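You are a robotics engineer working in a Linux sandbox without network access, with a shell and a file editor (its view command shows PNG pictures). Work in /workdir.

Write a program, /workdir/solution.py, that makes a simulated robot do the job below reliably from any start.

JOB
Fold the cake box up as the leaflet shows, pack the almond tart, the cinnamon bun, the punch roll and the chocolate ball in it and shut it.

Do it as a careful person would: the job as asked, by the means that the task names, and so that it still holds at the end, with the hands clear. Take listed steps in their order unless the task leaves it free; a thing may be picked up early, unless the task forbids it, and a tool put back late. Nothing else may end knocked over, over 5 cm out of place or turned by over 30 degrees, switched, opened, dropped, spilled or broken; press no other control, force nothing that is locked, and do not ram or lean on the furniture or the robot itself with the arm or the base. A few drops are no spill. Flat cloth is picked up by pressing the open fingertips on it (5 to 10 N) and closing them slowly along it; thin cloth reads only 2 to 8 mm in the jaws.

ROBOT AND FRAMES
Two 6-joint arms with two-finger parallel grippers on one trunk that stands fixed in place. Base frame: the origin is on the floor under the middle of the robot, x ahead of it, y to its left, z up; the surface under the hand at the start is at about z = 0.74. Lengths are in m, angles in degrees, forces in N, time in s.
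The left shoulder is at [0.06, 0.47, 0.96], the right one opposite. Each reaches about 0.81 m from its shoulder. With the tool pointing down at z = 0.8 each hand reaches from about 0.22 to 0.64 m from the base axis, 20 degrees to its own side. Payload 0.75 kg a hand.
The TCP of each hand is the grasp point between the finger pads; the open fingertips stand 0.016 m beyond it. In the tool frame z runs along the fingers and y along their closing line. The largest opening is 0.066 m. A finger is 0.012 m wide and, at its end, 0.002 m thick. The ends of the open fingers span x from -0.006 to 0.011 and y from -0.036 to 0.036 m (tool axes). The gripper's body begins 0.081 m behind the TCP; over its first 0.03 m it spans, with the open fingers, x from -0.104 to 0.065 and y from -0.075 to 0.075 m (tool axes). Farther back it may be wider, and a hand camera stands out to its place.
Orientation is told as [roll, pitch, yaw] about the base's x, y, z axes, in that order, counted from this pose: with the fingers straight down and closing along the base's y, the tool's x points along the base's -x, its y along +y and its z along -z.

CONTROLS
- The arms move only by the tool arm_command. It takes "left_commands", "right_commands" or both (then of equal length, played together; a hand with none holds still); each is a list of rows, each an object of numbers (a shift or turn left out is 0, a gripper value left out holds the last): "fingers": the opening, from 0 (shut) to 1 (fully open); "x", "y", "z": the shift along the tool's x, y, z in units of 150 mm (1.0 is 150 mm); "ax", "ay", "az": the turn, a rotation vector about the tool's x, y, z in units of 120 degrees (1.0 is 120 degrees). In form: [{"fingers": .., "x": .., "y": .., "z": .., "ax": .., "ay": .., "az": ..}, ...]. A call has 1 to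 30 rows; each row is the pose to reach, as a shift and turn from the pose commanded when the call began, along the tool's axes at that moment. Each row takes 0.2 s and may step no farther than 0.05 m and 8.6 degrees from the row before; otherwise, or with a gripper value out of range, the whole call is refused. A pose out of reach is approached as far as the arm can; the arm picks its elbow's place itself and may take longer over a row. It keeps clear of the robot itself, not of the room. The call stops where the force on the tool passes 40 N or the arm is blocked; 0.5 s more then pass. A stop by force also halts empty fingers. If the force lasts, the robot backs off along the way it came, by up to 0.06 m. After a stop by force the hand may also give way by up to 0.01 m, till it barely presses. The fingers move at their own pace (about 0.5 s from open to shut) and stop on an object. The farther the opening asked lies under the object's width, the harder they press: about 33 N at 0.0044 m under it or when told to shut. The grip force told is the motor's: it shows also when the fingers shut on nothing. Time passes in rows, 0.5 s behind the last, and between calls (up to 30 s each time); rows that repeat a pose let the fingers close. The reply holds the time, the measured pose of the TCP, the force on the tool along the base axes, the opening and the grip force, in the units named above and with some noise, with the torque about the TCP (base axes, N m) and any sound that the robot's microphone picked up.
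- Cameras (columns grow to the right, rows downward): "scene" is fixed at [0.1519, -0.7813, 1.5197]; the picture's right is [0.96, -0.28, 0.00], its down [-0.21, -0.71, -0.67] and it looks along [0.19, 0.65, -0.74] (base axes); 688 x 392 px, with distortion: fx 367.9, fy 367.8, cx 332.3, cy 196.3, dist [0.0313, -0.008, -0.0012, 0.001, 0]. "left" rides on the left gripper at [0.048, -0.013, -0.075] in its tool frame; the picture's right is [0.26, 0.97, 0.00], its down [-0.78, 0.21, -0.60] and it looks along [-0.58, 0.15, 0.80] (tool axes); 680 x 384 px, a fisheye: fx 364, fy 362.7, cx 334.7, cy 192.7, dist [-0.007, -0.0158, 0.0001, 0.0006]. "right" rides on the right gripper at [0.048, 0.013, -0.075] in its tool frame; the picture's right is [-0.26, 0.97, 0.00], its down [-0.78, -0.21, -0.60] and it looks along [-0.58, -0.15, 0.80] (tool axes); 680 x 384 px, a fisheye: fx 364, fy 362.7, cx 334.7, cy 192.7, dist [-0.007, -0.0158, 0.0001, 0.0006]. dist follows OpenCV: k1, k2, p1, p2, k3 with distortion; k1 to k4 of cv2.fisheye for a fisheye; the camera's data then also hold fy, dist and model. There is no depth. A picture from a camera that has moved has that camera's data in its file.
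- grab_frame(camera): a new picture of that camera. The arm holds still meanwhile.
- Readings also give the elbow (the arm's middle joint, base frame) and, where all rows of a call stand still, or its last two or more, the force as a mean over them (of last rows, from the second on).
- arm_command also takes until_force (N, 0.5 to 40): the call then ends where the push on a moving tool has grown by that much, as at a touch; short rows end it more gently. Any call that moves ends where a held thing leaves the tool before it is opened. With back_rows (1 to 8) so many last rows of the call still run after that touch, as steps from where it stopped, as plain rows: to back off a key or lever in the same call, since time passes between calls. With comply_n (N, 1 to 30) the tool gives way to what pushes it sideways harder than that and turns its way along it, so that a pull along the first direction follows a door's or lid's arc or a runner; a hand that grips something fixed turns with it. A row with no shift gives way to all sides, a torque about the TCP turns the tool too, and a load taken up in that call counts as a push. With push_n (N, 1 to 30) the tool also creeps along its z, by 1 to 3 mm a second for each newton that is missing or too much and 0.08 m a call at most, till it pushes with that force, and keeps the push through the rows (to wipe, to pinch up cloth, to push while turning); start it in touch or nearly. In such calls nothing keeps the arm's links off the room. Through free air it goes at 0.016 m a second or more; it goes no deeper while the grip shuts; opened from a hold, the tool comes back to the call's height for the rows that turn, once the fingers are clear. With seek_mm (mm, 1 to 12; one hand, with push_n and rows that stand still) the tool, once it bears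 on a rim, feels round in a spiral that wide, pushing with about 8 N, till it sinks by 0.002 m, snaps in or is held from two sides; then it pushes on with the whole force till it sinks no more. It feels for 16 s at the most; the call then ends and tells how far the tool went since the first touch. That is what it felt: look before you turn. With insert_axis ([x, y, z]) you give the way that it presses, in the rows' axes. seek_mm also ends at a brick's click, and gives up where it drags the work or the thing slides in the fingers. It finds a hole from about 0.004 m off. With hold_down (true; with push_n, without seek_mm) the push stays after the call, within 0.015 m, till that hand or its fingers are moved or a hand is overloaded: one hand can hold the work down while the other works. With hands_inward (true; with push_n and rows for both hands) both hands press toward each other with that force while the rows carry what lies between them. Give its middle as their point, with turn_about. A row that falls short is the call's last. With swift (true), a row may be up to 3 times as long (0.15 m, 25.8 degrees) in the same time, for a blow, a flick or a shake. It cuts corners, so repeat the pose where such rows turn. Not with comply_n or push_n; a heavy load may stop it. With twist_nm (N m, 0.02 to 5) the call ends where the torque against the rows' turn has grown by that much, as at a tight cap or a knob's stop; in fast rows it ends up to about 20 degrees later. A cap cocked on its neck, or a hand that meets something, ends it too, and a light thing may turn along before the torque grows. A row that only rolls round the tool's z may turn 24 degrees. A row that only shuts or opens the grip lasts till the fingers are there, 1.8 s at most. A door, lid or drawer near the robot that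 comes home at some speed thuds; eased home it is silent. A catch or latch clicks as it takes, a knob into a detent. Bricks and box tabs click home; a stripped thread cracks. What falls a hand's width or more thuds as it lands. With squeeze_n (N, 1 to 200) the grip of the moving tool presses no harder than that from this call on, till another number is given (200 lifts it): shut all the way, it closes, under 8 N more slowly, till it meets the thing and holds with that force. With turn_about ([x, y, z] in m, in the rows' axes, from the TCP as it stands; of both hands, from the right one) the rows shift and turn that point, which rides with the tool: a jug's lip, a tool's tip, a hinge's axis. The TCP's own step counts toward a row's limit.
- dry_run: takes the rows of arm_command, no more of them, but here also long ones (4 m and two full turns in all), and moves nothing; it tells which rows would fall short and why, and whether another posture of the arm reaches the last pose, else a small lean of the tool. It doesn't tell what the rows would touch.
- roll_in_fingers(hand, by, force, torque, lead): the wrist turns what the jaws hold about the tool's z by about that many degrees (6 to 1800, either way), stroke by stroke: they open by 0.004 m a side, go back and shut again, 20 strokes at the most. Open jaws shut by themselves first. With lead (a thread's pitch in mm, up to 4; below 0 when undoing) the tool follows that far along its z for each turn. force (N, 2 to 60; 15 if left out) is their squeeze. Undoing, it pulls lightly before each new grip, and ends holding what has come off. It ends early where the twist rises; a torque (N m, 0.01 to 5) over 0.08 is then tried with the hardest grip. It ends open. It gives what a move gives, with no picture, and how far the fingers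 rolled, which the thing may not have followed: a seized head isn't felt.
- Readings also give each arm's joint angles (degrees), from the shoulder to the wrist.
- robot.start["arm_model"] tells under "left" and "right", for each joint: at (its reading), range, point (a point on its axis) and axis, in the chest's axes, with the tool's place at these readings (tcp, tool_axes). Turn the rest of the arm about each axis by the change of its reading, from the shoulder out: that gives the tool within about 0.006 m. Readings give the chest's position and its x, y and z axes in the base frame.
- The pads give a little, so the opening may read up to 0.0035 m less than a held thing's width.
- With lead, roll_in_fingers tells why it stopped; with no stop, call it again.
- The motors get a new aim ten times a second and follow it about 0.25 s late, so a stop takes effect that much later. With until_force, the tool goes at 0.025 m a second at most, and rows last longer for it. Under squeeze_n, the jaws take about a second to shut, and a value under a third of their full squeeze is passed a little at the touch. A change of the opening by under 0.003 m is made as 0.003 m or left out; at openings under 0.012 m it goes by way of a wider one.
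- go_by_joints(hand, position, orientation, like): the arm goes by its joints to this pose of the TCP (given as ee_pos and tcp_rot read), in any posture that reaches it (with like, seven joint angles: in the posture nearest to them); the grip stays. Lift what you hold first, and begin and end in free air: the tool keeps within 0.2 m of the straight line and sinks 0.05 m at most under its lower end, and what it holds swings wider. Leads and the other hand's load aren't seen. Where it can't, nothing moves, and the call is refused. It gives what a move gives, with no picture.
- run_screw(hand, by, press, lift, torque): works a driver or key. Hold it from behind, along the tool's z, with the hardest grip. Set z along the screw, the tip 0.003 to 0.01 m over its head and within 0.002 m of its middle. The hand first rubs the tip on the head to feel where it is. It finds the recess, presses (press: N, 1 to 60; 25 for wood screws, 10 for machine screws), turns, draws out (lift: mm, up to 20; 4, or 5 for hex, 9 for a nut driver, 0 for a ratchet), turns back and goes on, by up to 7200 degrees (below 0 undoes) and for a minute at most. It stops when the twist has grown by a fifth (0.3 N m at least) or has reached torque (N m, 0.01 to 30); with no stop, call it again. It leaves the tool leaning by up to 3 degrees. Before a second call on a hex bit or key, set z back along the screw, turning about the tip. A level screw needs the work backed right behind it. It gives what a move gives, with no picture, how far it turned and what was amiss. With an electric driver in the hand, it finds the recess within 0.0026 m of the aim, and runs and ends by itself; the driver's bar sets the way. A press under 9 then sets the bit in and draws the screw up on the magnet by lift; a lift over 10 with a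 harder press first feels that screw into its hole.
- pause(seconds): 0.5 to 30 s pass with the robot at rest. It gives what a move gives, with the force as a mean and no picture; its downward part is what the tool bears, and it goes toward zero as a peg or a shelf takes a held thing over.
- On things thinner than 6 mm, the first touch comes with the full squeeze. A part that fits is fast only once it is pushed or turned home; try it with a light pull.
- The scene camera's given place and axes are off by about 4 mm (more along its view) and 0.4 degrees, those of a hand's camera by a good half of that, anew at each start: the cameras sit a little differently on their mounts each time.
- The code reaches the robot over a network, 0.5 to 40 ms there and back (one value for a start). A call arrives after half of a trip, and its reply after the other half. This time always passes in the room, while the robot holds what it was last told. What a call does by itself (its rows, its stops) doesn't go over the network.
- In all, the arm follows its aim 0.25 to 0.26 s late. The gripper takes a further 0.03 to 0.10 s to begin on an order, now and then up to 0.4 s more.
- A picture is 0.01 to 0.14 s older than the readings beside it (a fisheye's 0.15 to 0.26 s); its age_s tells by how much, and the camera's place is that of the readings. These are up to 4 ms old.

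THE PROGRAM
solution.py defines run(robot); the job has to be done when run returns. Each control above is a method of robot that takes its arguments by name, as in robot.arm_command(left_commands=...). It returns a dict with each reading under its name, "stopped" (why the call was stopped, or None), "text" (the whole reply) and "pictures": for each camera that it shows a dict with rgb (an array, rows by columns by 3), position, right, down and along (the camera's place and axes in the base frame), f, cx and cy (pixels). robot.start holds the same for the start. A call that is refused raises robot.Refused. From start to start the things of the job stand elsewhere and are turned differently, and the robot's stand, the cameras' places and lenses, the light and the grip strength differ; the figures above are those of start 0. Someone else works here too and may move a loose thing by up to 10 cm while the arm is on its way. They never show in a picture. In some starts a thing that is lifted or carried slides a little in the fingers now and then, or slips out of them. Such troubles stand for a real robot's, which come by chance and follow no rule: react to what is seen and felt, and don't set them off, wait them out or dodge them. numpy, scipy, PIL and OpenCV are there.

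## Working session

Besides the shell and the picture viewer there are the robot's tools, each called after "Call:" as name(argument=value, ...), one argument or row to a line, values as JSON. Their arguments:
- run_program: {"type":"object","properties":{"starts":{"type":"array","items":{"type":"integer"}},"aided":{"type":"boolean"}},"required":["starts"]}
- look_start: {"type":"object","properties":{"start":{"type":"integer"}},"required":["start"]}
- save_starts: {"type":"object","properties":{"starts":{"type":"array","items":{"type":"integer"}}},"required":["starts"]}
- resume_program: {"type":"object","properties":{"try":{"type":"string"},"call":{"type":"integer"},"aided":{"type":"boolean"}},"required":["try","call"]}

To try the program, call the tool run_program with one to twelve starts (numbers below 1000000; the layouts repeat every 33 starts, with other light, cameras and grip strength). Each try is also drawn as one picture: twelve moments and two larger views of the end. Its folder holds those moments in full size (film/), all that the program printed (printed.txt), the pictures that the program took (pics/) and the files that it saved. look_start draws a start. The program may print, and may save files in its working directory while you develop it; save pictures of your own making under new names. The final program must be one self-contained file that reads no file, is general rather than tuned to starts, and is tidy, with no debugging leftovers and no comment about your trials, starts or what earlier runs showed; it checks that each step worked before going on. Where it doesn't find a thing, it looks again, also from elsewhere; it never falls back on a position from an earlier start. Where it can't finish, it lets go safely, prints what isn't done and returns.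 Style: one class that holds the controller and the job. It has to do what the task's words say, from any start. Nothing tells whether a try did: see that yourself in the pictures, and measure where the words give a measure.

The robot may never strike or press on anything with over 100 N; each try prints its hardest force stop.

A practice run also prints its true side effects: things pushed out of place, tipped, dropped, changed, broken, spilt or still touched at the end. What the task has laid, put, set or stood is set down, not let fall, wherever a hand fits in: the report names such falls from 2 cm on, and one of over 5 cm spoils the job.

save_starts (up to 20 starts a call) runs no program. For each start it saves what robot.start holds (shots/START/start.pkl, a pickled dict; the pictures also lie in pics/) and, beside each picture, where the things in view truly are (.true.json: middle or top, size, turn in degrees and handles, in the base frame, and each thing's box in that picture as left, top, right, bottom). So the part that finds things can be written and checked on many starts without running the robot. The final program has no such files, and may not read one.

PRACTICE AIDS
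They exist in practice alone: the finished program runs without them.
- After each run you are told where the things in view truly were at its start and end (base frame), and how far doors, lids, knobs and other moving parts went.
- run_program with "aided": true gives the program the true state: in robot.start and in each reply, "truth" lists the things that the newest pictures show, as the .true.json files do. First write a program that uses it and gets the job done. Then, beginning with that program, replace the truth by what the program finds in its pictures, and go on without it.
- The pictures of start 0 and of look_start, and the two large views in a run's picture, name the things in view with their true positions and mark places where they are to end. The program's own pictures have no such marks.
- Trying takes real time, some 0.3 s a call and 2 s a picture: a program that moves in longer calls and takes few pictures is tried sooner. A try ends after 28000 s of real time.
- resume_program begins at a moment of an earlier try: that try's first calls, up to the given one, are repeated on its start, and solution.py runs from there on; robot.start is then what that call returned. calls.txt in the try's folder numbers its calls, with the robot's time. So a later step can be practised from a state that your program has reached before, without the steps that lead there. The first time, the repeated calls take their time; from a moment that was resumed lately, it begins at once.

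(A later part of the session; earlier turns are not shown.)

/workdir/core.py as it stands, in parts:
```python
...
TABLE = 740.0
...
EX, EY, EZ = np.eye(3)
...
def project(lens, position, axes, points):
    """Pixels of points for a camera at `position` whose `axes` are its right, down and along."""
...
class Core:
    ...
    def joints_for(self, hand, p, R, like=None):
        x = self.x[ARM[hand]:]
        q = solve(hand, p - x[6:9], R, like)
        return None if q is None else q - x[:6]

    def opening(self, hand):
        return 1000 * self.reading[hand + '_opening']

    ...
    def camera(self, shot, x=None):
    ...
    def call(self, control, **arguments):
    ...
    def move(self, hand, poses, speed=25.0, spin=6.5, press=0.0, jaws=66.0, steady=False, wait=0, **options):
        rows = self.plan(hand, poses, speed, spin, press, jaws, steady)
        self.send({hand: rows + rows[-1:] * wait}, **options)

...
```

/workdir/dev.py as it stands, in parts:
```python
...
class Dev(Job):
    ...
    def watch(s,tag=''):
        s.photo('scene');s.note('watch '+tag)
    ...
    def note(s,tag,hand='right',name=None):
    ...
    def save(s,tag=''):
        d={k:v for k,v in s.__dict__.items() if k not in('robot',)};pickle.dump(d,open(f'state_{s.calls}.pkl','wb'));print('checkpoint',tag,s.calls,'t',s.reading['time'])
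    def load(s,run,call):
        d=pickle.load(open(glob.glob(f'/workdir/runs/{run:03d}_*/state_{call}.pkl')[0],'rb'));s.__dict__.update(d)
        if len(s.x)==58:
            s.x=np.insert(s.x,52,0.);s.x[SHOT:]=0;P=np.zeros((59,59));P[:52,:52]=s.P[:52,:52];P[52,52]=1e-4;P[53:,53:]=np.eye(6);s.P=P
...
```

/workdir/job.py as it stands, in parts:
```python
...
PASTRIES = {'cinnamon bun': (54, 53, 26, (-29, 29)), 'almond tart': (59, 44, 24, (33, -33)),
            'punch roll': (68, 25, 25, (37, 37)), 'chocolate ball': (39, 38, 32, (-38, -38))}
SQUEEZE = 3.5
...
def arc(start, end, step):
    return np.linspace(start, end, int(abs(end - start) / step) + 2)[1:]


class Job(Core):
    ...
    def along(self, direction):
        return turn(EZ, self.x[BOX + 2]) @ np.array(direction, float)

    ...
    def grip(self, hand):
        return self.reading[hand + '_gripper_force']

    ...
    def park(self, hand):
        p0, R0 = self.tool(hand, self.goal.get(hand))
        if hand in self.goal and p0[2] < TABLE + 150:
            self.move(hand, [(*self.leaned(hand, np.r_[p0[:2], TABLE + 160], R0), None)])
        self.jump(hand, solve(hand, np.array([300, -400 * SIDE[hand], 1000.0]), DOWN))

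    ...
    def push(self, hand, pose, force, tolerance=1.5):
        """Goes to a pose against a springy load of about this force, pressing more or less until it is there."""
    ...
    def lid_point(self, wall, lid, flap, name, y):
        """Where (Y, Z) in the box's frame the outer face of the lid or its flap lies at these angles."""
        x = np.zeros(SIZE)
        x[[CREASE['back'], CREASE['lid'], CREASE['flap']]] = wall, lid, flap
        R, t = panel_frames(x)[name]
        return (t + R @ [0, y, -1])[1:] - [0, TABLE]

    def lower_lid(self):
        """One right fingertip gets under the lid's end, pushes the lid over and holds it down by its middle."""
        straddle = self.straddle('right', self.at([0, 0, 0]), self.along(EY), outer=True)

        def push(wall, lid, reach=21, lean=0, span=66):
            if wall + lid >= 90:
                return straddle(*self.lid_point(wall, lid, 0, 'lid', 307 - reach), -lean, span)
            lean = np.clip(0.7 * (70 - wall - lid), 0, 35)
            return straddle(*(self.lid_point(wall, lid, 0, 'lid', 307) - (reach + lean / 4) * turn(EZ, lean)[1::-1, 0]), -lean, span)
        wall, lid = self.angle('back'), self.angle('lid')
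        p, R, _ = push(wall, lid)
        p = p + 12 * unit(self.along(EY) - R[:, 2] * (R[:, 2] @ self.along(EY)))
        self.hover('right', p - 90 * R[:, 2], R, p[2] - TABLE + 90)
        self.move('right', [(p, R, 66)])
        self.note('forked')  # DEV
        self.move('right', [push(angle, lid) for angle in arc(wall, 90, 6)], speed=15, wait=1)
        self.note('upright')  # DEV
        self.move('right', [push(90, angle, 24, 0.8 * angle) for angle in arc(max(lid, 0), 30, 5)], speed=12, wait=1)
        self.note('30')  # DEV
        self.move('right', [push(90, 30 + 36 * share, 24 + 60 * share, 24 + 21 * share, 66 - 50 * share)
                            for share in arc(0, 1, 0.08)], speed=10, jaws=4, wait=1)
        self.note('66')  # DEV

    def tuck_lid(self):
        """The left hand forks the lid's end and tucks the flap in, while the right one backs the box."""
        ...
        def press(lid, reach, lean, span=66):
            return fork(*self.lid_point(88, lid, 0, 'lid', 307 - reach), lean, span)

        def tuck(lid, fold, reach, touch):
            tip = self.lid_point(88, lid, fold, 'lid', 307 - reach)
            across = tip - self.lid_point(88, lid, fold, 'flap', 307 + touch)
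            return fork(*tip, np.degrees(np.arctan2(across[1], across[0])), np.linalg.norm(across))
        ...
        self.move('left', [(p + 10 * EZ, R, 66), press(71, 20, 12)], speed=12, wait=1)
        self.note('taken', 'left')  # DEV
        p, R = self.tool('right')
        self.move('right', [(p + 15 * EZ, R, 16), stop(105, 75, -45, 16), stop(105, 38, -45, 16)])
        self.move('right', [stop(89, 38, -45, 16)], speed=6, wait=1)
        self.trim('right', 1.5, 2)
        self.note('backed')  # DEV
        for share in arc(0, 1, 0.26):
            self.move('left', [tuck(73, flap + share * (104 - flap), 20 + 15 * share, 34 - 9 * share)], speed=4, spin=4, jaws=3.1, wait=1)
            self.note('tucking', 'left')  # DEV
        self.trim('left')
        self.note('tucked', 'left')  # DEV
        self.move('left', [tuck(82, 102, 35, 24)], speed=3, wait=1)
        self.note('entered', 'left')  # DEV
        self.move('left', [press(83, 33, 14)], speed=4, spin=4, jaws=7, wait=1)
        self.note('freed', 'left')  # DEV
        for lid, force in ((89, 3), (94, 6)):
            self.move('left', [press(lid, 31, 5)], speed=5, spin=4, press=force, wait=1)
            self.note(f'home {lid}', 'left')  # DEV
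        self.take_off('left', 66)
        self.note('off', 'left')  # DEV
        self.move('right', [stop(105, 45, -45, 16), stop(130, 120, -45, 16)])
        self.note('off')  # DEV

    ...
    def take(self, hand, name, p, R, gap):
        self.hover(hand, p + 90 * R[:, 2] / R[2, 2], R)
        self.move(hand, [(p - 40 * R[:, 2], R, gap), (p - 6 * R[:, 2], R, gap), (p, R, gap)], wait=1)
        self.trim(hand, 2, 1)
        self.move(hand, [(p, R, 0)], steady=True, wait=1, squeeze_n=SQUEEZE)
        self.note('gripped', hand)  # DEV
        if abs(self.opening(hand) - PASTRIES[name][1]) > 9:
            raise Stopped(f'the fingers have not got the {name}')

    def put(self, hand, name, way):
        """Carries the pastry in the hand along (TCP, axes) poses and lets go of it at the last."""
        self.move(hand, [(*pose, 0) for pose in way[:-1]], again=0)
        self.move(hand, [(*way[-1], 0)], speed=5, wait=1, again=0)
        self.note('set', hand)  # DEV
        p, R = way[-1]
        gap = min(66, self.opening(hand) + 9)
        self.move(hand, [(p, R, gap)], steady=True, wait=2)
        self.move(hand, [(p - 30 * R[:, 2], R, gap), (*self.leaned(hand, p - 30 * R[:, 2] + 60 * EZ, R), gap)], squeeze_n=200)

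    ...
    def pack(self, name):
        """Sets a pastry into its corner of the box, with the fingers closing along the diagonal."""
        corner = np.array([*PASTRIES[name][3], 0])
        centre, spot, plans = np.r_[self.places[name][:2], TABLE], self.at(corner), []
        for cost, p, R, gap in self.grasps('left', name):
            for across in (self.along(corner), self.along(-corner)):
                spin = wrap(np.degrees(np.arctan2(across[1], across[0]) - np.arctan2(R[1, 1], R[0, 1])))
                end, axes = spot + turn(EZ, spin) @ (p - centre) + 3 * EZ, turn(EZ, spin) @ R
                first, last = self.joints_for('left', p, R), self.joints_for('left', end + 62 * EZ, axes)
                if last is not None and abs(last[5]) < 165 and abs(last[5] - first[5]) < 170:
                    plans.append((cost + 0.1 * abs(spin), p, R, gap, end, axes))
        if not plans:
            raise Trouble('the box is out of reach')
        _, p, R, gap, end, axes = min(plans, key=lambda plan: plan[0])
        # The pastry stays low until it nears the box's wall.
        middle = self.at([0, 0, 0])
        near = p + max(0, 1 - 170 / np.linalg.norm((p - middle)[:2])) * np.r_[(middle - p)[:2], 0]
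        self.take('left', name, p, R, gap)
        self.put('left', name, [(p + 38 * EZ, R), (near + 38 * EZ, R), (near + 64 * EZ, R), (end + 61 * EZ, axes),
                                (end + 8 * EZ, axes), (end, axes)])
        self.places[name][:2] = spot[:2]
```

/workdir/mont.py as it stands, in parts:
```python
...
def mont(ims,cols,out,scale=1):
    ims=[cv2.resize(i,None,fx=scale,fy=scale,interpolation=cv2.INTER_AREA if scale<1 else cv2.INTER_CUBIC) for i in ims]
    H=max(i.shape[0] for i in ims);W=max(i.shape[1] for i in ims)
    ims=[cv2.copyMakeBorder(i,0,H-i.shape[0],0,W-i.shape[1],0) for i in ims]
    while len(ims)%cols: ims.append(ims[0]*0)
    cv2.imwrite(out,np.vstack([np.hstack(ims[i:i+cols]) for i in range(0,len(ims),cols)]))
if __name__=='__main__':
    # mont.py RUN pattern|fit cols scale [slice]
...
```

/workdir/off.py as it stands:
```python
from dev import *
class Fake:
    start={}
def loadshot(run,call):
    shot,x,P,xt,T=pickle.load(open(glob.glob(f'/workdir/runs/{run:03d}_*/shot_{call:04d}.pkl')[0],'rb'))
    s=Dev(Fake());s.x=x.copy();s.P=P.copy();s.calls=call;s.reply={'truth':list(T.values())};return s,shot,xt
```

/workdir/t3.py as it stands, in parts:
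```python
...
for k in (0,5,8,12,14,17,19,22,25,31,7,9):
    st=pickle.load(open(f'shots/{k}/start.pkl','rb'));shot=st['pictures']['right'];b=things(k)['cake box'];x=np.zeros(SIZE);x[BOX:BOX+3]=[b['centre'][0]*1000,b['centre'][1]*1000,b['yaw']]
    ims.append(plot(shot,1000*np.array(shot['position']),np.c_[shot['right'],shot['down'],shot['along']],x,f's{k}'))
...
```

View /workdir/runs/058_start28/film.png

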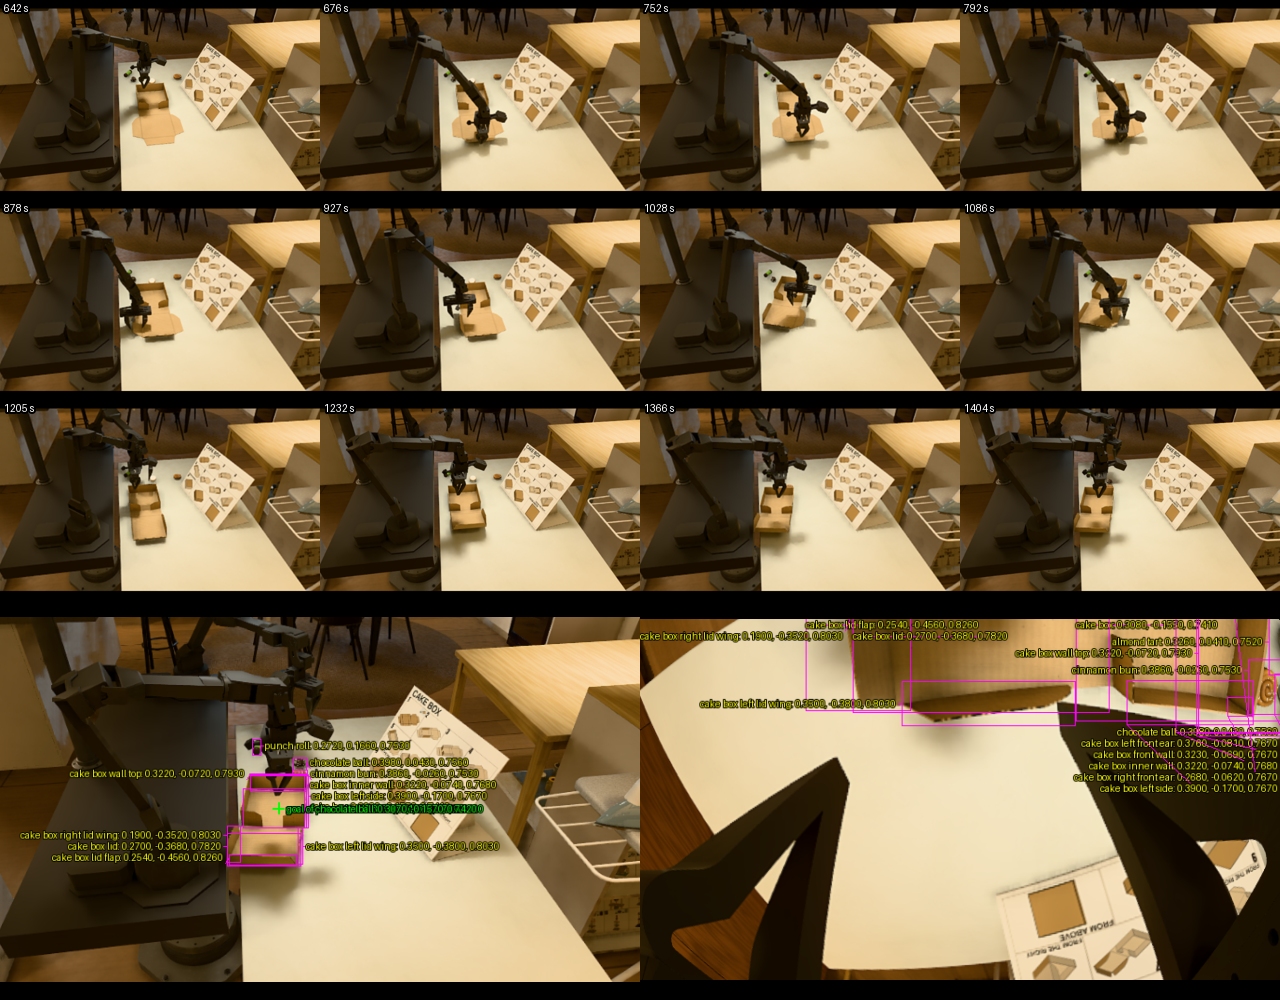

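```bash
cd /workdir && python3 - <<'E'
s=open('job.py').read()
s=s.replace("""        self.move(hand, [(p, R, 0)], steady=True, wait=1, squeeze_n=SQUEEZE)
        self.note('gripped', hand)  # DEV
        if abs(self.opening(hand) - PASTRIES[name][1]) > 9:
""","""        for wait in (7, 3, 3):
            self.move(hand, [(p, R, 0)], steady=True, wait=wait, squeeze_n=SQUEEZE)
            self.note('gripped', hand)  # DEV
            if self.grip(hand) > 0.6 * SQUEEZE:
                break
        if abs(self.opening(hand) - PASTRIES[name][1] + 3) > 10:
""")
s=s.replace("(near + 64 * EZ, R), (end + 61 * EZ, axes),","(near + 66 * EZ, R), (near + 66 * EZ, R), (end + 63 * EZ, axes),")
s=s.replace("""        self.move(hand, [(*pose, 0) for pose in way[:-1]], again=0)
""","""        self.move(hand, [(*pose, 0) for pose in way[:-1]], again=0)
        self.note('over', hand)  # DEV
""")
s=s.replace("gap = min(66, self.opening(hand) + 9)","gap = min(66, max(self.opening(hand), PASTRIES[name][1]) + 8)")
open('job.py','w').write(s)
E
```

```text
(no output)
```

Call:
resume_program(
  try="057_start28",
  call=955,
  aided=true,
)

```text
start 28: the program ran to its end; ended at 1412 s after 111 calls; force stops 1, the hardest at 46 N; side effects: cake box flap is still touched; picture: runs/059_start28/film.png
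truly, at the start (base frame, m): cake box middle [0.349, -0.249, 0.741], turned 167.0 degrees; almond tart middle [0.412, 0.036, 0.752], turned 81.0 degrees; cake box inside top [0.349, -0.25, 0.742], turned 167.0 degrees; cinnamon bun middle [0.583, 0.078, 0.753], turned -101.0 degrees; punch roll middle [0.266, 0.167, 0.752], turned 53.0 degrees; chocolate ball middle [0.298, 0.084, 0.756], turned -142.0 degrees; cake box right side middle [0.242, -0.225, 0.741], turned to -0.0 degrees (shut 90.0, open 0.0); cake box front wall middle [0.374, -0.138, 0.741], turned to -0.0 degrees (shut 90.0, open 0.0); cake box back wall middle [0.324, -0.359, 0.741], turned to -0.0 degrees (shut 90.0, open 0.0); cake box left side middle [0.456, -0.273, 0.741], turned to -0.0 degrees (shut 90.0, open 0.0); cake box right front ear middle [0.267, -0.113, 0.741], turned to -0.0 degrees (shut 90.0, open 0.0); cake box inner wall middle [0.386, -0.083, 0.741], turned to -0.0 degrees (shut 90.0, open 0.0); cake box wall top middle [0.38, -0.111, 0.741], turned to -0.0 degrees (shut 90.0, open 0.0); cake box right back ear middle [0.218, -0.334, 0.741], turned to 0.0 degrees (shut 90.0, open 0.0); cake box left front ear middle [0.481, -0.162, 0.741], turned to -0.0 degrees (shut 90.0, open 0.0); cake box left back ear middle [0.431, -0.382, 0.741], turned to 0.0 degrees (shut 90.0, open 0.0)
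truly, at the end (base frame, m): cake box middle [0.36, -0.072, 0.741], turned 179.0 degrees; almond tart middle [0.324, -0.064, 0.754], turned -45.0 degrees; cake box inside top [0.36, -0.073, 0.742], turned 179.0 degrees; cinnamon bun middle [0.383, -0.119, 0.755], turned -127.0 degrees; punch roll middle [0.315, -0.123, 0.754], turned -142.0 degrees; chocolate ball middle [0.402, -0.058, 0.758], turned -136.0 degrees; cake box lid flap middle [0.362, 0.004, 0.887], turned to 1.4 degrees (shut 90.0, open 0.0); cake box wall top middle [0.362, 0.013, 0.793], turned to 80.0 degrees (shut 90.0, open 0.0); cake box lid middle [0.36, -0.087, 0.835], turned to 60.9 degrees (shut 90.0, open 0.0); cake box inner wall middle [0.362, 0.011, 0.768], turned to 99.1 degrees (shut 90.0, open 0.0); cake box front wall middle [0.362, 0.016, 0.767], turned to 89.6 degrees (shut 90.0, open 0.0); cake box right front ear middle [0.309, 0.014, 0.766], turned to 89.6 degrees (shut 90.0, open 0.0); cake box right lid wing middle [0.282, -0.072, 0.819], turned to 94.0 degrees (shut 90.0, open 0.0); cake box left side middle [0.443, -0.073, 0.767], turned to 91.4 degrees (shut 90.0, open 0.0); cake box right side middle [0.278, -0.07, 0.767], turned to 91.4 degrees (shut 90.0, open 0.0); cake box back wall middle [0.359, -0.159, 0.767], turned to 89.1 degrees (shut 90.0, open 0.0)
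truly, parts that move: cake box right side turns from 90 (shut) to 0 (open) degrees: -0 at the start, -0 to 91.4 on the way, 91.4 at the end; cake box front wall turns from 90 (shut) to 0 (open) degrees: -0 at the start, -0 to 89.6 on the way, 89.6 at the end; cake box back wall turns from 90 (shut) to 0 (open) degrees: -0 at the start, -0 to 90.5 on the way, 89.1 at the end; cake box left side turns from 90 (shut) to 0 (open) degrees: -0 at the start, -0 to 91.4 on the way, 91.4 at the end; cake box right front ear turns from 90 (shut) to 0 (open) degrees: -0 at the start, -0 to 89.9 on the way, 89.6 at the end; cake box inner wall turns from 90 (shut) to 0 (open) degrees: -0 at the start, -0 to 99.7 on the way, 99.1 at the end; cake box wall top turns from 90 (shut) to 0 (open) degrees: -0 at the start, -0 to 80.9 on the way, 80 at the end; cake box right back ear turns from 90 (shut) to 0 (open) degrees: 0 at the start, 0 to 89 on the way, 89 at the end
.] | box [357.4  12.9 180.2] 0 back 18 lid -2
[1040] set: tips [29.9 29.6  6.5] [45.  44.4  6.6] op 21.1 g 2.5 F [ 1. -1.  3.] | box [357.4  12.9 180.2] 0 back 18 lid -2
chocolate ball {'name': 'chocolate ball', 'centre': [0.341, 0.26, 0.756], 'size': [0.039, 0.038, 0.032], 'yaw': -142.0, 'tilt': 0, 'foot_top_z': [0.74, 0.772]}
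[1049] gripped: tips [   3.1 -258.6    2. ] [  32.1 -236.1    2.1] op 36.7 g 4.3 F [-1.  1.  2.] | box [357.3  12.9 180.1] 0 lid -2 flap 51 wing+ 87 wing- 88
[1050] over: tips [-51.5 -49.5  15.2] [-25.3 -23.7  15.1] op 36.7 g 4.8 F [-1. -0.  2.] | box [357.4  13.1 180.1] 0 back 18 flap 51
[1051] set: tips [-49.9 -48.7   7.5] [-23.8 -22.9   7.4] op 36.7 g 5.1 F [ 2. -2.  3.] | box [357.8  13.3 179.9] 0 back 18 flap 51
[1057] see left 1.00 box [358.8  15.9 179.2] err [-2.   1.4 -0. ] {'top': (85, 80), 'inner': (90, 99)} 
[{'name': 'cinnamon bun', 'centre': [0.387, -0.018, 0.755], 'size': [0.054, 0.053, 0.026], 'yaw': -108.0, 'tilt': 0, 'foot_top_z': [0.742, 0.767]}, {'name': 'almond tart', 'centre': [0.327, 0.045, 0.754], 'size': [0.059, 0.044, 0.024], 'yaw': 44.0, 'tilt': 0, 'foot_top_z': [0.742, 0.766]}, {'name': 'punch roll', 'centre': [0.324, -0.024, 0.754], 'size': [0.068, 0.025, 0.025], 'yaw': 134.0, 'tilt': 0, 'foot_top_z': [0.742, 0.767]}, {'name': 'chocolate ball', 'centre': [0.396, 0.05, 0.758], 'size': [0.039, 0.038, 0.032], 'yaw': -136.0, 'tilt': 0, 'foot_top_z': [0.742, 0.774]}]
[1061] see right 0.90 box [359.2  14.2 179.4] err [-1.6 -0.3  0.3] {'top': (85, 80), 'inner': (90, 99)} 
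checkpoint  1061 t 1397.9
[1063] forked: tips [  0.4 238.2  66.9] [  0.3 292.3  29.3] op 65.9 g 0.0 F [5. 2. 2.] | box [360.8  14.4 179.2] 0 back 18 lid -2 flap 51 wing+ 87 wing- 88
[1064] upright: tips [  1.3  36.6 198.3] [  1.4 102.5 198.3] op 65.9 g 0.5 F [ 6. 10. -3.] | box [361.2  17.2 179.3] 0 back 81 lid 7 flap 51 wing+ 87 wing- 88
[1065] 30: tips [  3.2 -40.9 206.3] [  3.   19.3 179.5] op 65.9 g 0.5 F [-5. -9.  1.] | box [361.1  17.5 179.4] 0 back 90 lid 28 flap 51 wing+ 87 wing- 88
[1066] STOP stopped in row 13 (right hand): the force on the tool passed its limit at 46 N (the readings are from after the stop); the commanded pose is now the m: tips [  0.2 -97.7 194.2] [ -1.2 -66.8 158.2] op 47.5 g 0.1 F [-0.  0. -2.] | box [361.1 -32.7 178.9] 0 lid 61 wing+ 94 wing- 95
TROUBLE stopped in row 13 (right hand): the force on the tool passed its limit at 46 N (the readings are from after the stop); the commanded pose is now the measured one
```

View /workdir/runs/059_start28/film.png

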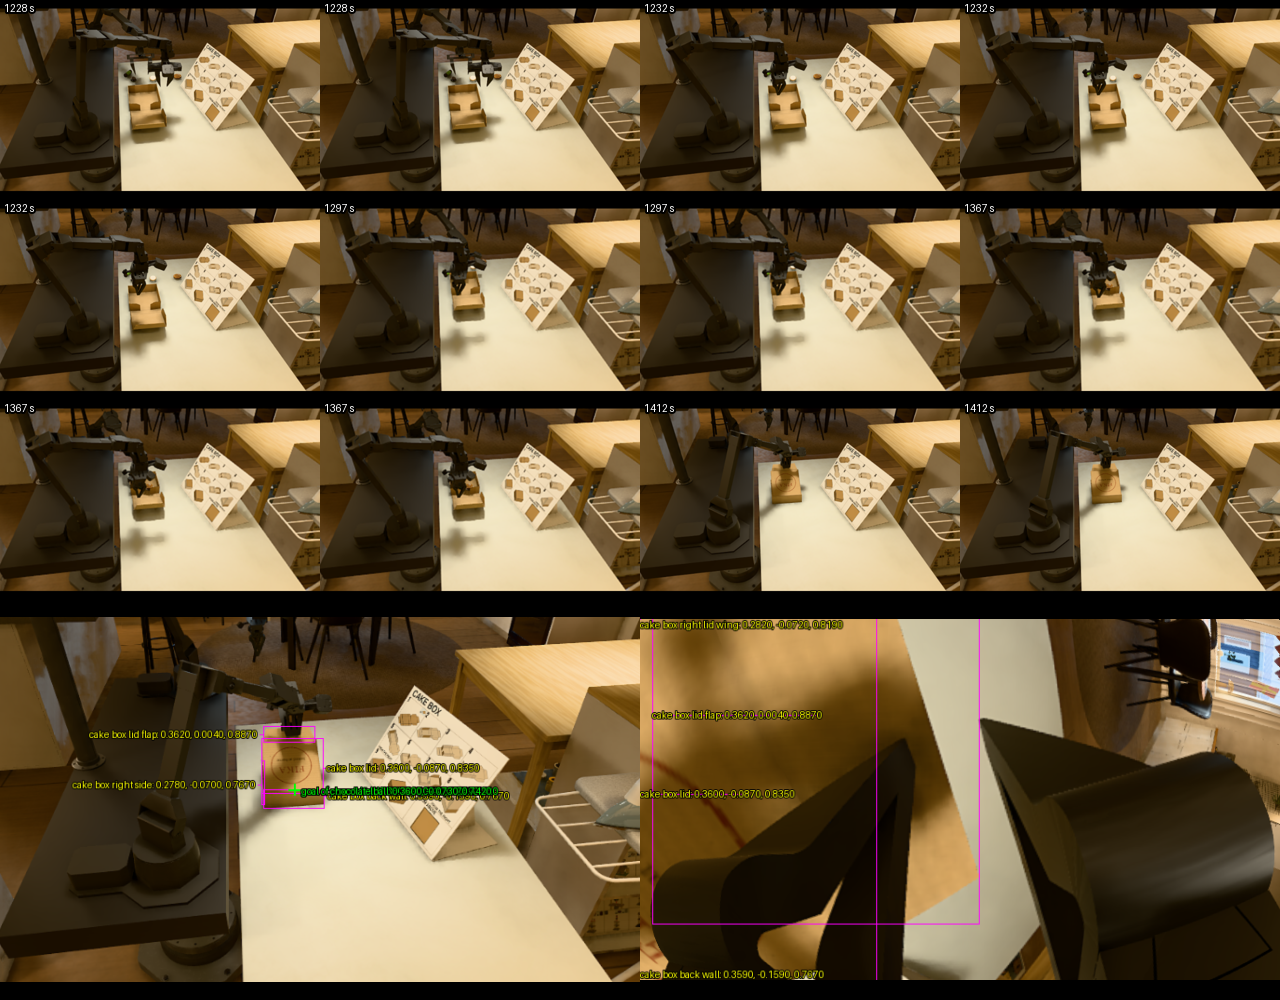

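```bash
cd /workdir && cut -c1-200 runs/059_start28/printed.txt | grep -v "^[a-z]" | head -40; tail -8 runs/059_start28/calls.txt
```

```text
{'almond tart': array([422.,  73.,  80.]), 'cinnamon bun': array([ 583.,   78., -101.]), 'punch roll': array([266., 167.,  53.]), 'chocolate ball': array([ 298.,   84., -142.])}
[964] gripped: tips [ -96.6 -203.8    3.2] [ -57.5 -210.7    3.4] op 39.7 g 1.6 F [ 0.  1. -0.] | box [ 342.6 -132.7  179.7] 0 flap 51 wing+ 87 wing- 88
[965] gripped: tips [ -95.5 -203.     3.2] [ -61.2 -209.     3.2] op 34.8 g 3.4 F [-6.  7.  0.] | box [ 342.6 -132.7  179.7] 0 flap 51 wing+ 87 wing- 88
[966] over: tips [-113.  -352.7   12.6] [ -78.7 -358.4   12.7] op 34.8 g 3.3 F [-0. -1.  3.] | box [ 342.6 -132.7  179.7] 0 back 18 flap 51 wing+ 87 wing- 88
[967] set: tips [-112.8 -352.7    4.7] [ -78.5 -358.4    4.8] op 34.8 g 3.3 F [-1.  1.  3.] | box [ 342.6 -132.7  179.7] 0 back 18 flap 51 wing+ 87 wing- 88
[976] gripped: tips [  32.5 -228.2    2.5] [  61.4 -205.5    2.6] op 36.7 g 5.1 F [-1.  2.  2.] | box [ 342.6 -132.7  179.7] 0 flap 51 wing+ 87 wing- 88
[977] over: tips [  -7.2 -404.2   12.5] [  21.7 -381.5   12.5] op 36.7 g 5.4 F [0. 1. 2.] | box [ 342.6 -132.7  179.7] 0 back 18 flap 51 wing+ 87 wing- 88
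[978] set: tips [  -7.7 -404.1    4.4] [  21.2 -381.4    4.4] op 36.7 g 4.8 F [-1.  1.  2.] | box [ 342.6 -132.7  179.7] 0 back 18 flap 51 wing+ 87 wing- 88
[988] gripped: tips [-255.6 -232.1    4.4] [-230.3 -190.7    6.2] op 48.6 g 3.6 F [-14.  11.  -4.] | box [ 342.8 -132.9  179.9] 0 flap 51 wing+ 87 wing- 88
[989] over: tips [-189.1 -443.3   12. ] [-164.4 -401.9   13.8] op 48.3 g 2.0 F [-0.  1.  3.] | box [ 342.7 -132.6  179.7] 0 back 18 flap 51 wing+ 87 wing- 88
[990] set: tips [-189.9 -444.2    5.2] [-165.1 -402.8    6.9] op 48.3 g 2.1 F [ 6. -2.  3.] | box [ 342.7 -132.6  179.7] 0 back 18 flap 51 wing+ 87 wing- 88
[998] pinched: tips [  0.1 -88.2  35.9] [  0.  -82.8  35.8] op 5.4 g 29.0 F [-4.  7. -0.] | box [ 342.8 -130.9  180. ] 1 back 18 flap 51
[999] carried: tips [  1.8 -88.2  35.9] [  1.7 -82.8  35.9] op 5.4 g 29.3 F [-2.  3.  1.] | box [360.5  10.9 179.5] 1 back 18 flap 51 wing+ 87
[1006] see right 0.90 box [358.8  10.5 179.6] err [-1.8 -0.5  0.1] {'top': (85, 80), 'inner': (90, 99)} 
[1014] gripped: tips [-138.4 -297.7    1.9] [-173.5 -268.2    1.5] op 45.9 g 2.6 F [ 4. -2.  2.] | box [360.5  10.9 179.5] 0 lid -2 flap 51 wing+ 87 wing- 88
[1015] over: tips [-9.1 14.3 14.6] [-41.4  46.5  14.5] op 45.6 g 2.2 F [-1.  2.  3.] | box [360.5  10.9 179.5] 0 back 18 lid -2
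[1016] set: tips [-8.8 13.6  6.8] [-41.2  45.8   6.7] op 45.6 g 1.9 F [-1. -0.  2.] | box [360.5  10.9 179.5] 0 back 18 lid -2
[1026] gripped: tips [ -98.4 -209.5    1.6] [ -60.2 -215.3    1.9] op 38.6 g 2.6 F [ 2. -1.  2.] | box [360.5  10.9 179.5] 0 lid -2 flap 51 wing+ 87
[1027] over: tips [ 24.7 -20.5  13.7] [ 49.  -44.8  13.8] op 34.3 g 3.4 F [-0.  0.  3.] | box [360.5  11.1 179.5] 0 back 18 flap 51
[1028] set: tips [ 24.8 -20.2   6. ] [ 49.1 -44.5   6.1] op 34.3 g 3.5 F [-1.  1.  2.] | box [360.5  11.1 179.5] 0 back 18 flap 51
[1038] gripped: tips [  81.8 -146.     4.2] [  99.2 -159.3    4.2] op 21.9 g 6.3 F [ 3. -3.  3.] | box [357.4  13.1 180.1] 0 back 18 flap 51
[1039] over: tips [29.5 29.6 14.6] [44.6 44.4 14.7] op 21.1 g 2.5 F [-1.  1.  2.] | box [357.4  12.9 180.2] 0 back 18 lid -2
[1040] set: tips [29.9 29.6  6.5] [45.  44.4  6.6] op 21.1 g 2.5 F [ 1. -1.  3.] | box [357.4  12.9 180.2] 0 back 18 lid -2
[1049] gripped: tips [   3.1 -258.6    2. ] [  32.1 -236.1    2.1] op 36.7 g 4.3 F [-1.  1.  2.] | box [357.3  12.9 180.1] 0 lid -2 flap 51 wing+ 87 wing- 88
[1050] over: tips [-51.5 -49.5  15.2] [-25.3 -23.7  15.1] op 36.7 g 4.8 F [-1. -0.  2.] | box [357.4  13.1 180.1] 0 back 18 flap 51
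[1051] set: tips [-49.9 -48.7   7.5] [-23.8 -22.9   7.4] op 36.7 g 5.1 F [ 2. -2.  3.] | box [357.8  13.3 179.9] 0 back 18 flap 51
[1057] see left 1.00 box [358.8  15.9 179.2] err [-2.   1.4 -0. ] {'top': (85, 80), 'inner': (90, 99)} 
[{'name': 'cinnamon bun', 'centre': [0.387, -0.018, 0.755], 'size': [0.054, 0.053, 0.026], 'yaw': -108.0, 'tilt': 0, 'foot_top_z': [0.742, 0.767]}, {'name': 'almond tart', 'centre': [0.327, 0.045, 0.7
[1061] see right 0.90 box [359.2  14.2 179.4] err [-1.6 -0.3  0.3] {'top': (85, 80), 'inner': (90, 99)} 
[1063] forked: tips [  0.4 238.2  66.9] [  0.3 292.3  29.3] op 65.9 g 0.0 F [5. 2. 2.] | box [360.8  14.4 179.2] 0 back 18 lid -2 flap 51 wing+ 87 wing- 88
[1064] upright: tips [  1.3  36.6 198.3] [  1.4 102.5 198.3] op 65.9 g 0.5 F [ 6. 10. -3.] | box [361.2  17.2 179.3] 0 back 81 lid 7 flap 51 wing+ 87 wing- 88
[1065] 30: tips [  3.2 -40.9 206.3] [  3.   19.3 179.5] op 65.9 g 0.5 F [-5. -9.  1.] | box [361.1  17.5 179.4] 0 back 90 lid 28 flap 51 wing+ 87 wing- 88
[1066] STOP stopped in row 13 (right hand): the force on the tool passed its limit at 46 N (the readings are from after the stop); the commanded pose is now the m: tips [  0.2 -97.7 194.2] [ -1.2 -66.
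TROUBLE stopped in row 13 (right hand): the force on the tool passed its limit at 46 N (the readings are from after the stop); the commanded pose is now the measured one
1059 1396.9 s go_by_joints
1060 1397.9 s pause
1061 1397.9 s grab_frame
1062 1399.9 s go_by_joints
1063 1401.4 s arm_command
1064 1407.2 s arm_command
1065 1409.5 s arm_command
1066 1412.5 s arm_command
```

```bash
cd /workdir && python3 - <<'E'
from off import *
s=Dev(Fake());s.load(59,1061)
straddle=s.straddle('right',s.at([0,0,0]),s.along(EY),outer=True)
for lid,reach,lean,span in ((0,21,0,66),(15,21,15,66),(30,21,30,66),(45,21,45,66),(55,50,45,40),(66,84,45,16),(66,84,35,16)):
    p,R,_=straddle(*s.lid_point(90,lid,0,'lid',307-reach),-lean,span);print(lid,p,s.joints_for('right',p,R))
stop=s.straddle('right',s.at([0,0,0]),s.along(EY))
for a in ((105,75,-45,16),(89,38,-45,16),(89,38,-30,16)): print(s.joints_for('right',*stop(*a)[:2]))
fork=s.straddle('left',s.at([0,0,0]),s.along(EY),outer=True)
for a in ((-49,105,12,66),(-40,100,30,40),(-50,55,5,66)): print(s.joints_for('left',*fork(*a)[:2]))
E
cat runs/059_start28/printed.txt | grep STOP
```

```text
0 [362.4 -41.  955.9] [55.1 35.3 57.7  0.3 85.5 57.3]
15 [362.7  -8.2 959.2] [53.8 31.6 64.7  9.4 70.1 54.1]
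30 [363.   20.1 951.1] [52.5 29.2 74.2 22.  52.3 45.4]
45 [363.2  42.1 932.3] [51.1 29.4 84.  45.9 36.1 23.5]
55 [363.   25.7 887. ] [49.9 31.3 90.4 55.4 31.6 11.2]
66 [362.7  -2.6 845.1] [47.5 32.7 97.8 67.8 29.1 -5.1]
66 [362.8   0.4 845.9] [50.  33.4 90.8 40.7 32.6 22.5]
[ 36.5  26.8 116.3  82.1  33.1 -31.4]
[ 38.5  33.7 113.5  89.8  31.7 -38.7]
[ 43.2  31.6 106.8  49.1  27.1   4.5]
[47.6 27.6 92.5  9.6 51.6 41.3]
[ 43.9  26.7 101.4  37.1  36.6  15.6]
[49.6 34.7 89.   3.2 52.5 46.9]
[1066] STOP stopped in row 13 (right hand): the force on the tool passed its limit at 46 N (the readings are from after the stop); the commanded pose is now the m: tips [  0.2 -97.7 194.2] [ -1.2 -66.8 158.2] op 47.5 g 0.1 F [-0.  0. -2.] | box [361.1 -32.7 178.9] 0 lid 61 wing+ 94 wing- 95
```

```bash
cd /workdir && python3 - <<'E'
s=open('job.py').read()
a=s.index("        self.move('right', [push(90, angle, 24, 0.8 * angle)");b=s.index("        self.note('66')")
s=s[:a]+'''        # The other finger passes over the flap's edge before the hand slides back along the lid.
        self.move('right', [push(90, angle, 20, angle) for angle in arc(max(lid, 0), 45, 5)], speed=12, wait=1)
        self.note('45')  # DEV
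        self.move('right', [push(90, 45 + 21 * share, 20 + 64 * share, 45, 66 - 50 * share ** 2)
                            for share in arc(0, 1, 0.1)], speed=10, jaws=8, wait=1)
'''+s[b:]
open('job.py','w').write(s)
E
cat > solution.py <<'E'
import sys;sys.path.insert(0,'/workdir')
from dev import *
class D(Dev):
    def note(s,tag,*a,**k):
        if tag.split()[0] in('45','66','taken','backed','tucked','entered','off'): s.call('grab_frame',camera='scene')
        super().note(tag,*a,**k)
def run(robot):
    s=D(robot);s.load(59,1061)
    try:
        s.lower_lid();s.save()
        s.tuck_lid();s.park('left');s.park('right');s.call('pause',seconds=5);s.watch();s.call('pause',seconds=20);s.watch();s.save()
    except Trouble as e: print('TROUBLE',e)
E
```

```text
(no output)
```

Call:
resume_program(
  try="059_start28",
  call=1061,
  aided=true,
)

```text
start 28: the program ran to its end; ended at 1471 s after 39 calls; force stops 0; side effects: none; picture: runs/060_start28/film.png
truly, at the start (base frame, m): cake box middle [0.349, -0.249, 0.741], turned 167.0 degrees; almond tart middle [0.412, 0.036, 0.752], turned 81.0 degrees; cake box inside top [0.349, -0.25, 0.742], turned 167.0 degrees; cinnamon bun middle [0.583, 0.078, 0.753], turned -101.0 degrees; punch roll middle [0.266, 0.167, 0.752], turned 53.0 degrees; chocolate ball middle [0.298, 0.084, 0.756], turned -142.0 degrees; cake box right side middle [0.242, -0.225, 0.741], turned to -0.0 degrees (shut 90.0, open 0.0); cake box front wall middle [0.374, -0.138, 0.741], turned to -0.0 degrees (shut 90.0, open 0.0); cake box back wall middle [0.324, -0.359, 0.741], turned to -0.0 degrees (shut 90.0, open 0.0); cake box left side middle [0.456, -0.273, 0.741], turned to -0.0 degrees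 (shut 90.0, open 0.0); cake box right front ear middle [0.267, -0.113, 0.741], turned to -0.0 degrees (shut 90.0, open 0.0); cake box inner wall middle [0.386, -0.083, 0.741], turned to -0.0 degrees (shut 90.0, open 0.0); cake box wall top middle [0.38, -0.111, 0.741], turned to -0.0 degrees (shut 90.0, open 0.0); cake box right back ear middle [0.218, -0.334, 0.741], turned to 0.0 degrees (shut 90.0, open 0.0); cake box left front ear middle [0.481, -0.162, 0.741], turned to -0.0 degrees (shut 90.0, open 0.0); cake box left back ear middle [0.431, -0.382, 0.741], turned to 0.0 degrees (shut 90.0, open 0.0)
truly, at the end (base frame, m): cake box middle [0.363, 0.033, 0.741], turned -179.0 degrees; almond tart middle [0.327, 0.058, 0.754], turned 46.0 degrees; cake box inside top [0.363, 0.032, 0.742], turned -179.0 degrees; punch roll middle [0.326, -0.012, 0.755], turned 136.0 degrees; chocolate ball middle [0.396, 0.065, 0.758], turned -135.0 degrees; cake box wall top middle [0.361, 0.118, 0.793], turned to 79.9 degrees (shut 90.0, open 0.0); cake box front wall middle [0.361, 0.12, 0.767], turned to 89.5 degrees (shut 90.0, open 0.0); cake box inner wall middle [0.361, 0.115, 0.768], turned to 99.2 degrees (shut 90.0, open 0.0); cake box right back ear middle [0.308, -0.053, 0.767], turned to 90.0 degrees (shut 90.0, open 0.0); cake box back wall middle [0.364, -0.055, 0.767], turned to 87.9 degrees (shut 90.0, open 0.0); cake box lid middle [0.363, 0.027, 0.79], turned to 94.1 degrees (shut 90.0, open 0.0); cake box right side middle [0.279, 0.031, 0.767], turned to 89.5 degrees (shut 90.0, open 0.0); cake box right lid wing middle [0.282, 0.029, 0.769], turned to 88.1 degrees (shut 90.0, open 0.0); cake box left back ear middle [0.42, -0.051, 0.767], turned to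 90.0 degrees (shut 90.0, open 0.0)
truly, parts that move: cake box right side turns from 90 (shut) to 0 (open) degrees: -0 at the start, -0 to 89.5 on the way, 89.5 at the end; cake box front wall turns from 90 (shut) to 0 (open) degrees: -0 at the start, -0 to 89.6 on the way, 89.5 at the end; cake box back wall turns from 90 (shut) to 0 (open) degrees: -0 at the start, -0 to 90.5 on the way, 87.9 at the end; cake box left side turns from 90 (shut) to 0 (open) degrees: -0 at the start, -0 to 89.5 on the way, 89.5 at the end; cake box right front ear turns from 90 (shut) to 0 (open) degrees: -0 at the start, -0 to 89.9 on the way, 89.6 at the end; cake box inner wall turns from 90 (shut) to 0 (open) degrees: -0 at the start, -0 to 99.7 on the way, 99.2 at the end; cake box wall top turns from 90 (shut) to 0 (open) degrees: -0 at the start, -0 to 80.9 on the way, 79.9 at the end; cake box right back ear turns from 90 (shut) to 0 (open) degrees: 0 at the start, 0 to 90.7 on the way, 90 at the end
.1 179.5] 0 lid 44 flap 51 wing+ 87 wing- 88
[1068] 66: tips [ 3.1  2.5 99.5] [ 3.1 13.4 88.6] op 15.4 g 0.1 F [ 1. -0.  3.] | box [361.6  17.7 179.7] 0 back 90 lid 66 flap 51 wing+ 87 wing- 88
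checkpoint  1068 t 1413.4
[1071] taken: tips [   3.  -108.6   93.7] [  3.3 -44.4 107.3] op 65.6 g 0.1 F [-1.  1.  2.] | box [361.6  17.7 179.7] 0 back 90 lid 68 flap 52 wing+ 87 wing- 88
[1074] backed: tips [ 2.2 92.9 37.6] [  2.3 104.   26.5] op 15.7 g 0.1 F [5. 5. 2.] | box [361.6  17.8 179.7] 0 back 90 lid 68 flap 52 wing- 88
[1075] tucking: tips [  2.4 -91.3  85.8] [  2.6 -44.5  99.9] op 48.9 g 0.9 F [ 2. -1.  2.] | box [361.6  17.4 179.7] 0 back 86 lid 75 flap 64 wing- 88
[1076] tucking: tips [  2.8 -84.6  82.7] [  2.6 -41.6  98.7] op 45.9 g 0.0 F [-5.  6. -2.] | box [361.9  17.1 179.4] 0 back 86 lid 76 flap 78 wing- 88
[1077] tucking: tips [  2.6 -79.3  81.1] [  2.5 -39.3  97.3] op 43.2 g 1.0 F [-1.  0.  3.] | box [361.9  17.1 179.4] 0 back 86 lid 76 flap 88 wing- 88
[1078] tucking: tips [  1.8 -74.5  82.3] [  1.4 -37.2  96.7] op 40.0 g 1.0 F [ 6. -8.  2.] | box [362.3  16.8 179.1] 0 back 86 lid 76 flap 99 wing- 88
[1083] tucked: tips [  2.1 -70.6  81. ] [  2.6 -33.4  95.7] op 40.0 g 1.0 F [-7.  4. -2.] | box [361.   16.8 180. ] 0 back 86 lid 76 flap 110 wing- 88
[1085] entered: tips [  2.  -76.8  56.6] [  2.1 -41.5  75.6] op 40.0 g 0.7 F [0. 0. 4.] | box [361.4  16.5 179.7] 0 back 87 lid 84 flap 101 wing- 88
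[1086] freed: tips [  0.  -89.9  58.8] [  2.  -26.2  74.6] op 65.6 g 0.0 F [ 5. -7.  1.] | box [363.1  32.6 181.2] 0 back 87 lid 84 flap 92 wing- 88
[1087] home 89: tips [ -0.1 -94.7  55.2] [  1.7 -29.1  60.8] op 65.9 g 0.1 F [ 5. -6.  2.] | box [363.1  32.6 181.2] 0 back 88 lid 89 flap 90 wing- 88
[1088] home 94: tips [  1.1 -95.   45.2] [  3.1 -29.7  51.1] op 65.6 g 0.2 F [ 1. -2.  8.] | box [362.6  32.7 181. ] 0 back 88 lid 94 flap 86 wing- 88
[1090] off: tips [  0.7 -98.4 122.4] [  3.3 -33.1 128.3] op 65.6 g 0.1 F [ 0.  1. -4.] | box [362.6  32.8 181. ] 0 back 88 lid 94 flap 86 wing+ 88
[1092] off: tips [  8.9 147.8 118.6] [  9.3 158.9 107.5] op 15.7 g 0.0 F [-4. -4. -4.] | box [362.6  32.8 181. ] 0 back 88 lid 94 flap 86 wing- 88
[1098] watch : tips [ 74.6 425.7 243.9] [ 74.4 441.4 244.1] op 15.7 g 0.1 F [-6. -1.  1.] | box [362.6  32.8 181. ] 0 back 88 lid 94 flap 86 wing+ 88
[1100] watch : tips [ 74.6 425.7 243.8] [ 74.4 441.4 244. ] op 15.7 g 0.0 F [-6. -2.  1.] | box [362.6  32.8 181. ] 0 back 88 lid 94 flap 86 wing+ 88
checkpoint  1100 t 1471.2
```

View /workdir/runs/060_start28/film.png

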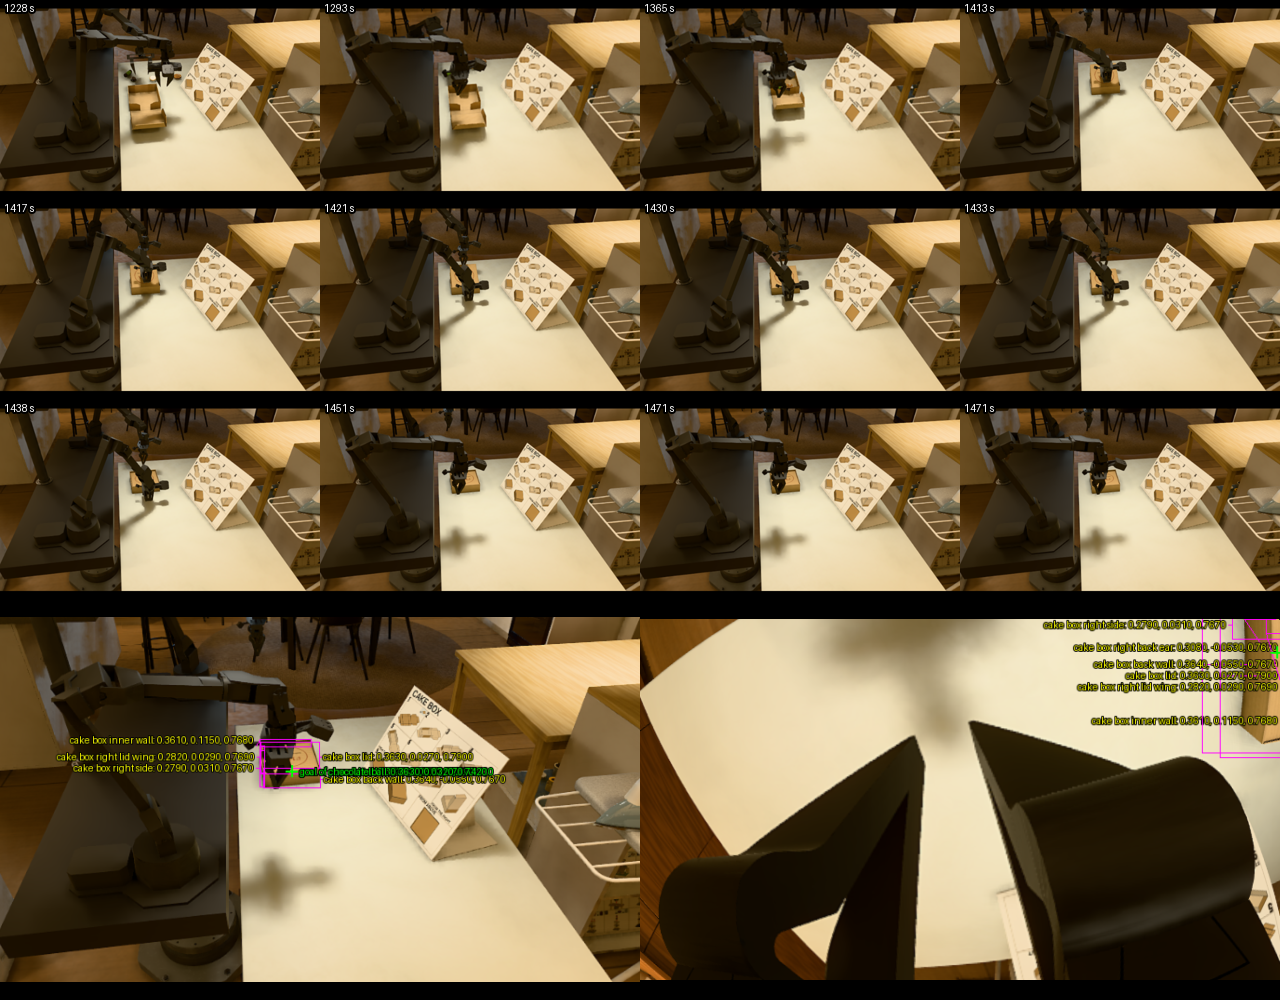

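```bash
cd /workdir && python3 - <<'E'
s=open('job.py').read()
s=s.replace("tuck(73, flap + share * (104 - flap), 20 + 15 * share, 34 - 9 * share)","tuck(72, flap + share * (102 - flap), 20 + 15 * share, 34 - 11 * share)")
s=s.replace("[tuck(82, 102, 35, 24)]","[tuck(79, 100, 35, 22)]").replace("[press(83, 33, 14)]","[press(81, 33, 14)]").replace("((89, 3), (94, 6))","((87, 2), (91, 4))")
open('job.py','w').write(s)
E
cat > t8.py <<'E'
from off import *
from mont import mont
import sys
def start(k):
    r=pickle.load(open(f'shots/{k}/start.pkl','rb'));f=Fake();f.start=r;s=Dev(f);return s,dict(r['pictures']['scene'],name='scene')
def plan_view(s,shot,x0=100,x1=800,y0=-750,y1=550,step=2.5,z=0):
    X,Y=np.meshgrid(np.arange(x1,x0,-step),np.arange(y1,y0,-step),indexing='ij')
    uv=project(shot,*s.camera(shot),np.stack([X,Y,0*X+TABLE+z],-1)).astype(np.float32)
    return cv2.remap(shot['rgb'],uv[...,0],uv[...,1],cv2.INTER_LINEAR)
if __name__=='__main__':
    ims=[]
    for k in eval(sys.argv[1]):
        s,shot=start(k);im=plan_view(s,shot)[...,::-1].copy();cv2.putText(im,str(k),(4,24),0,.9,(0,255,0),2);ims.append(im)
    mont(ims,3,'v/a.png')
E
python3 t8.py "range(18)"
```

```text
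(no output)
```

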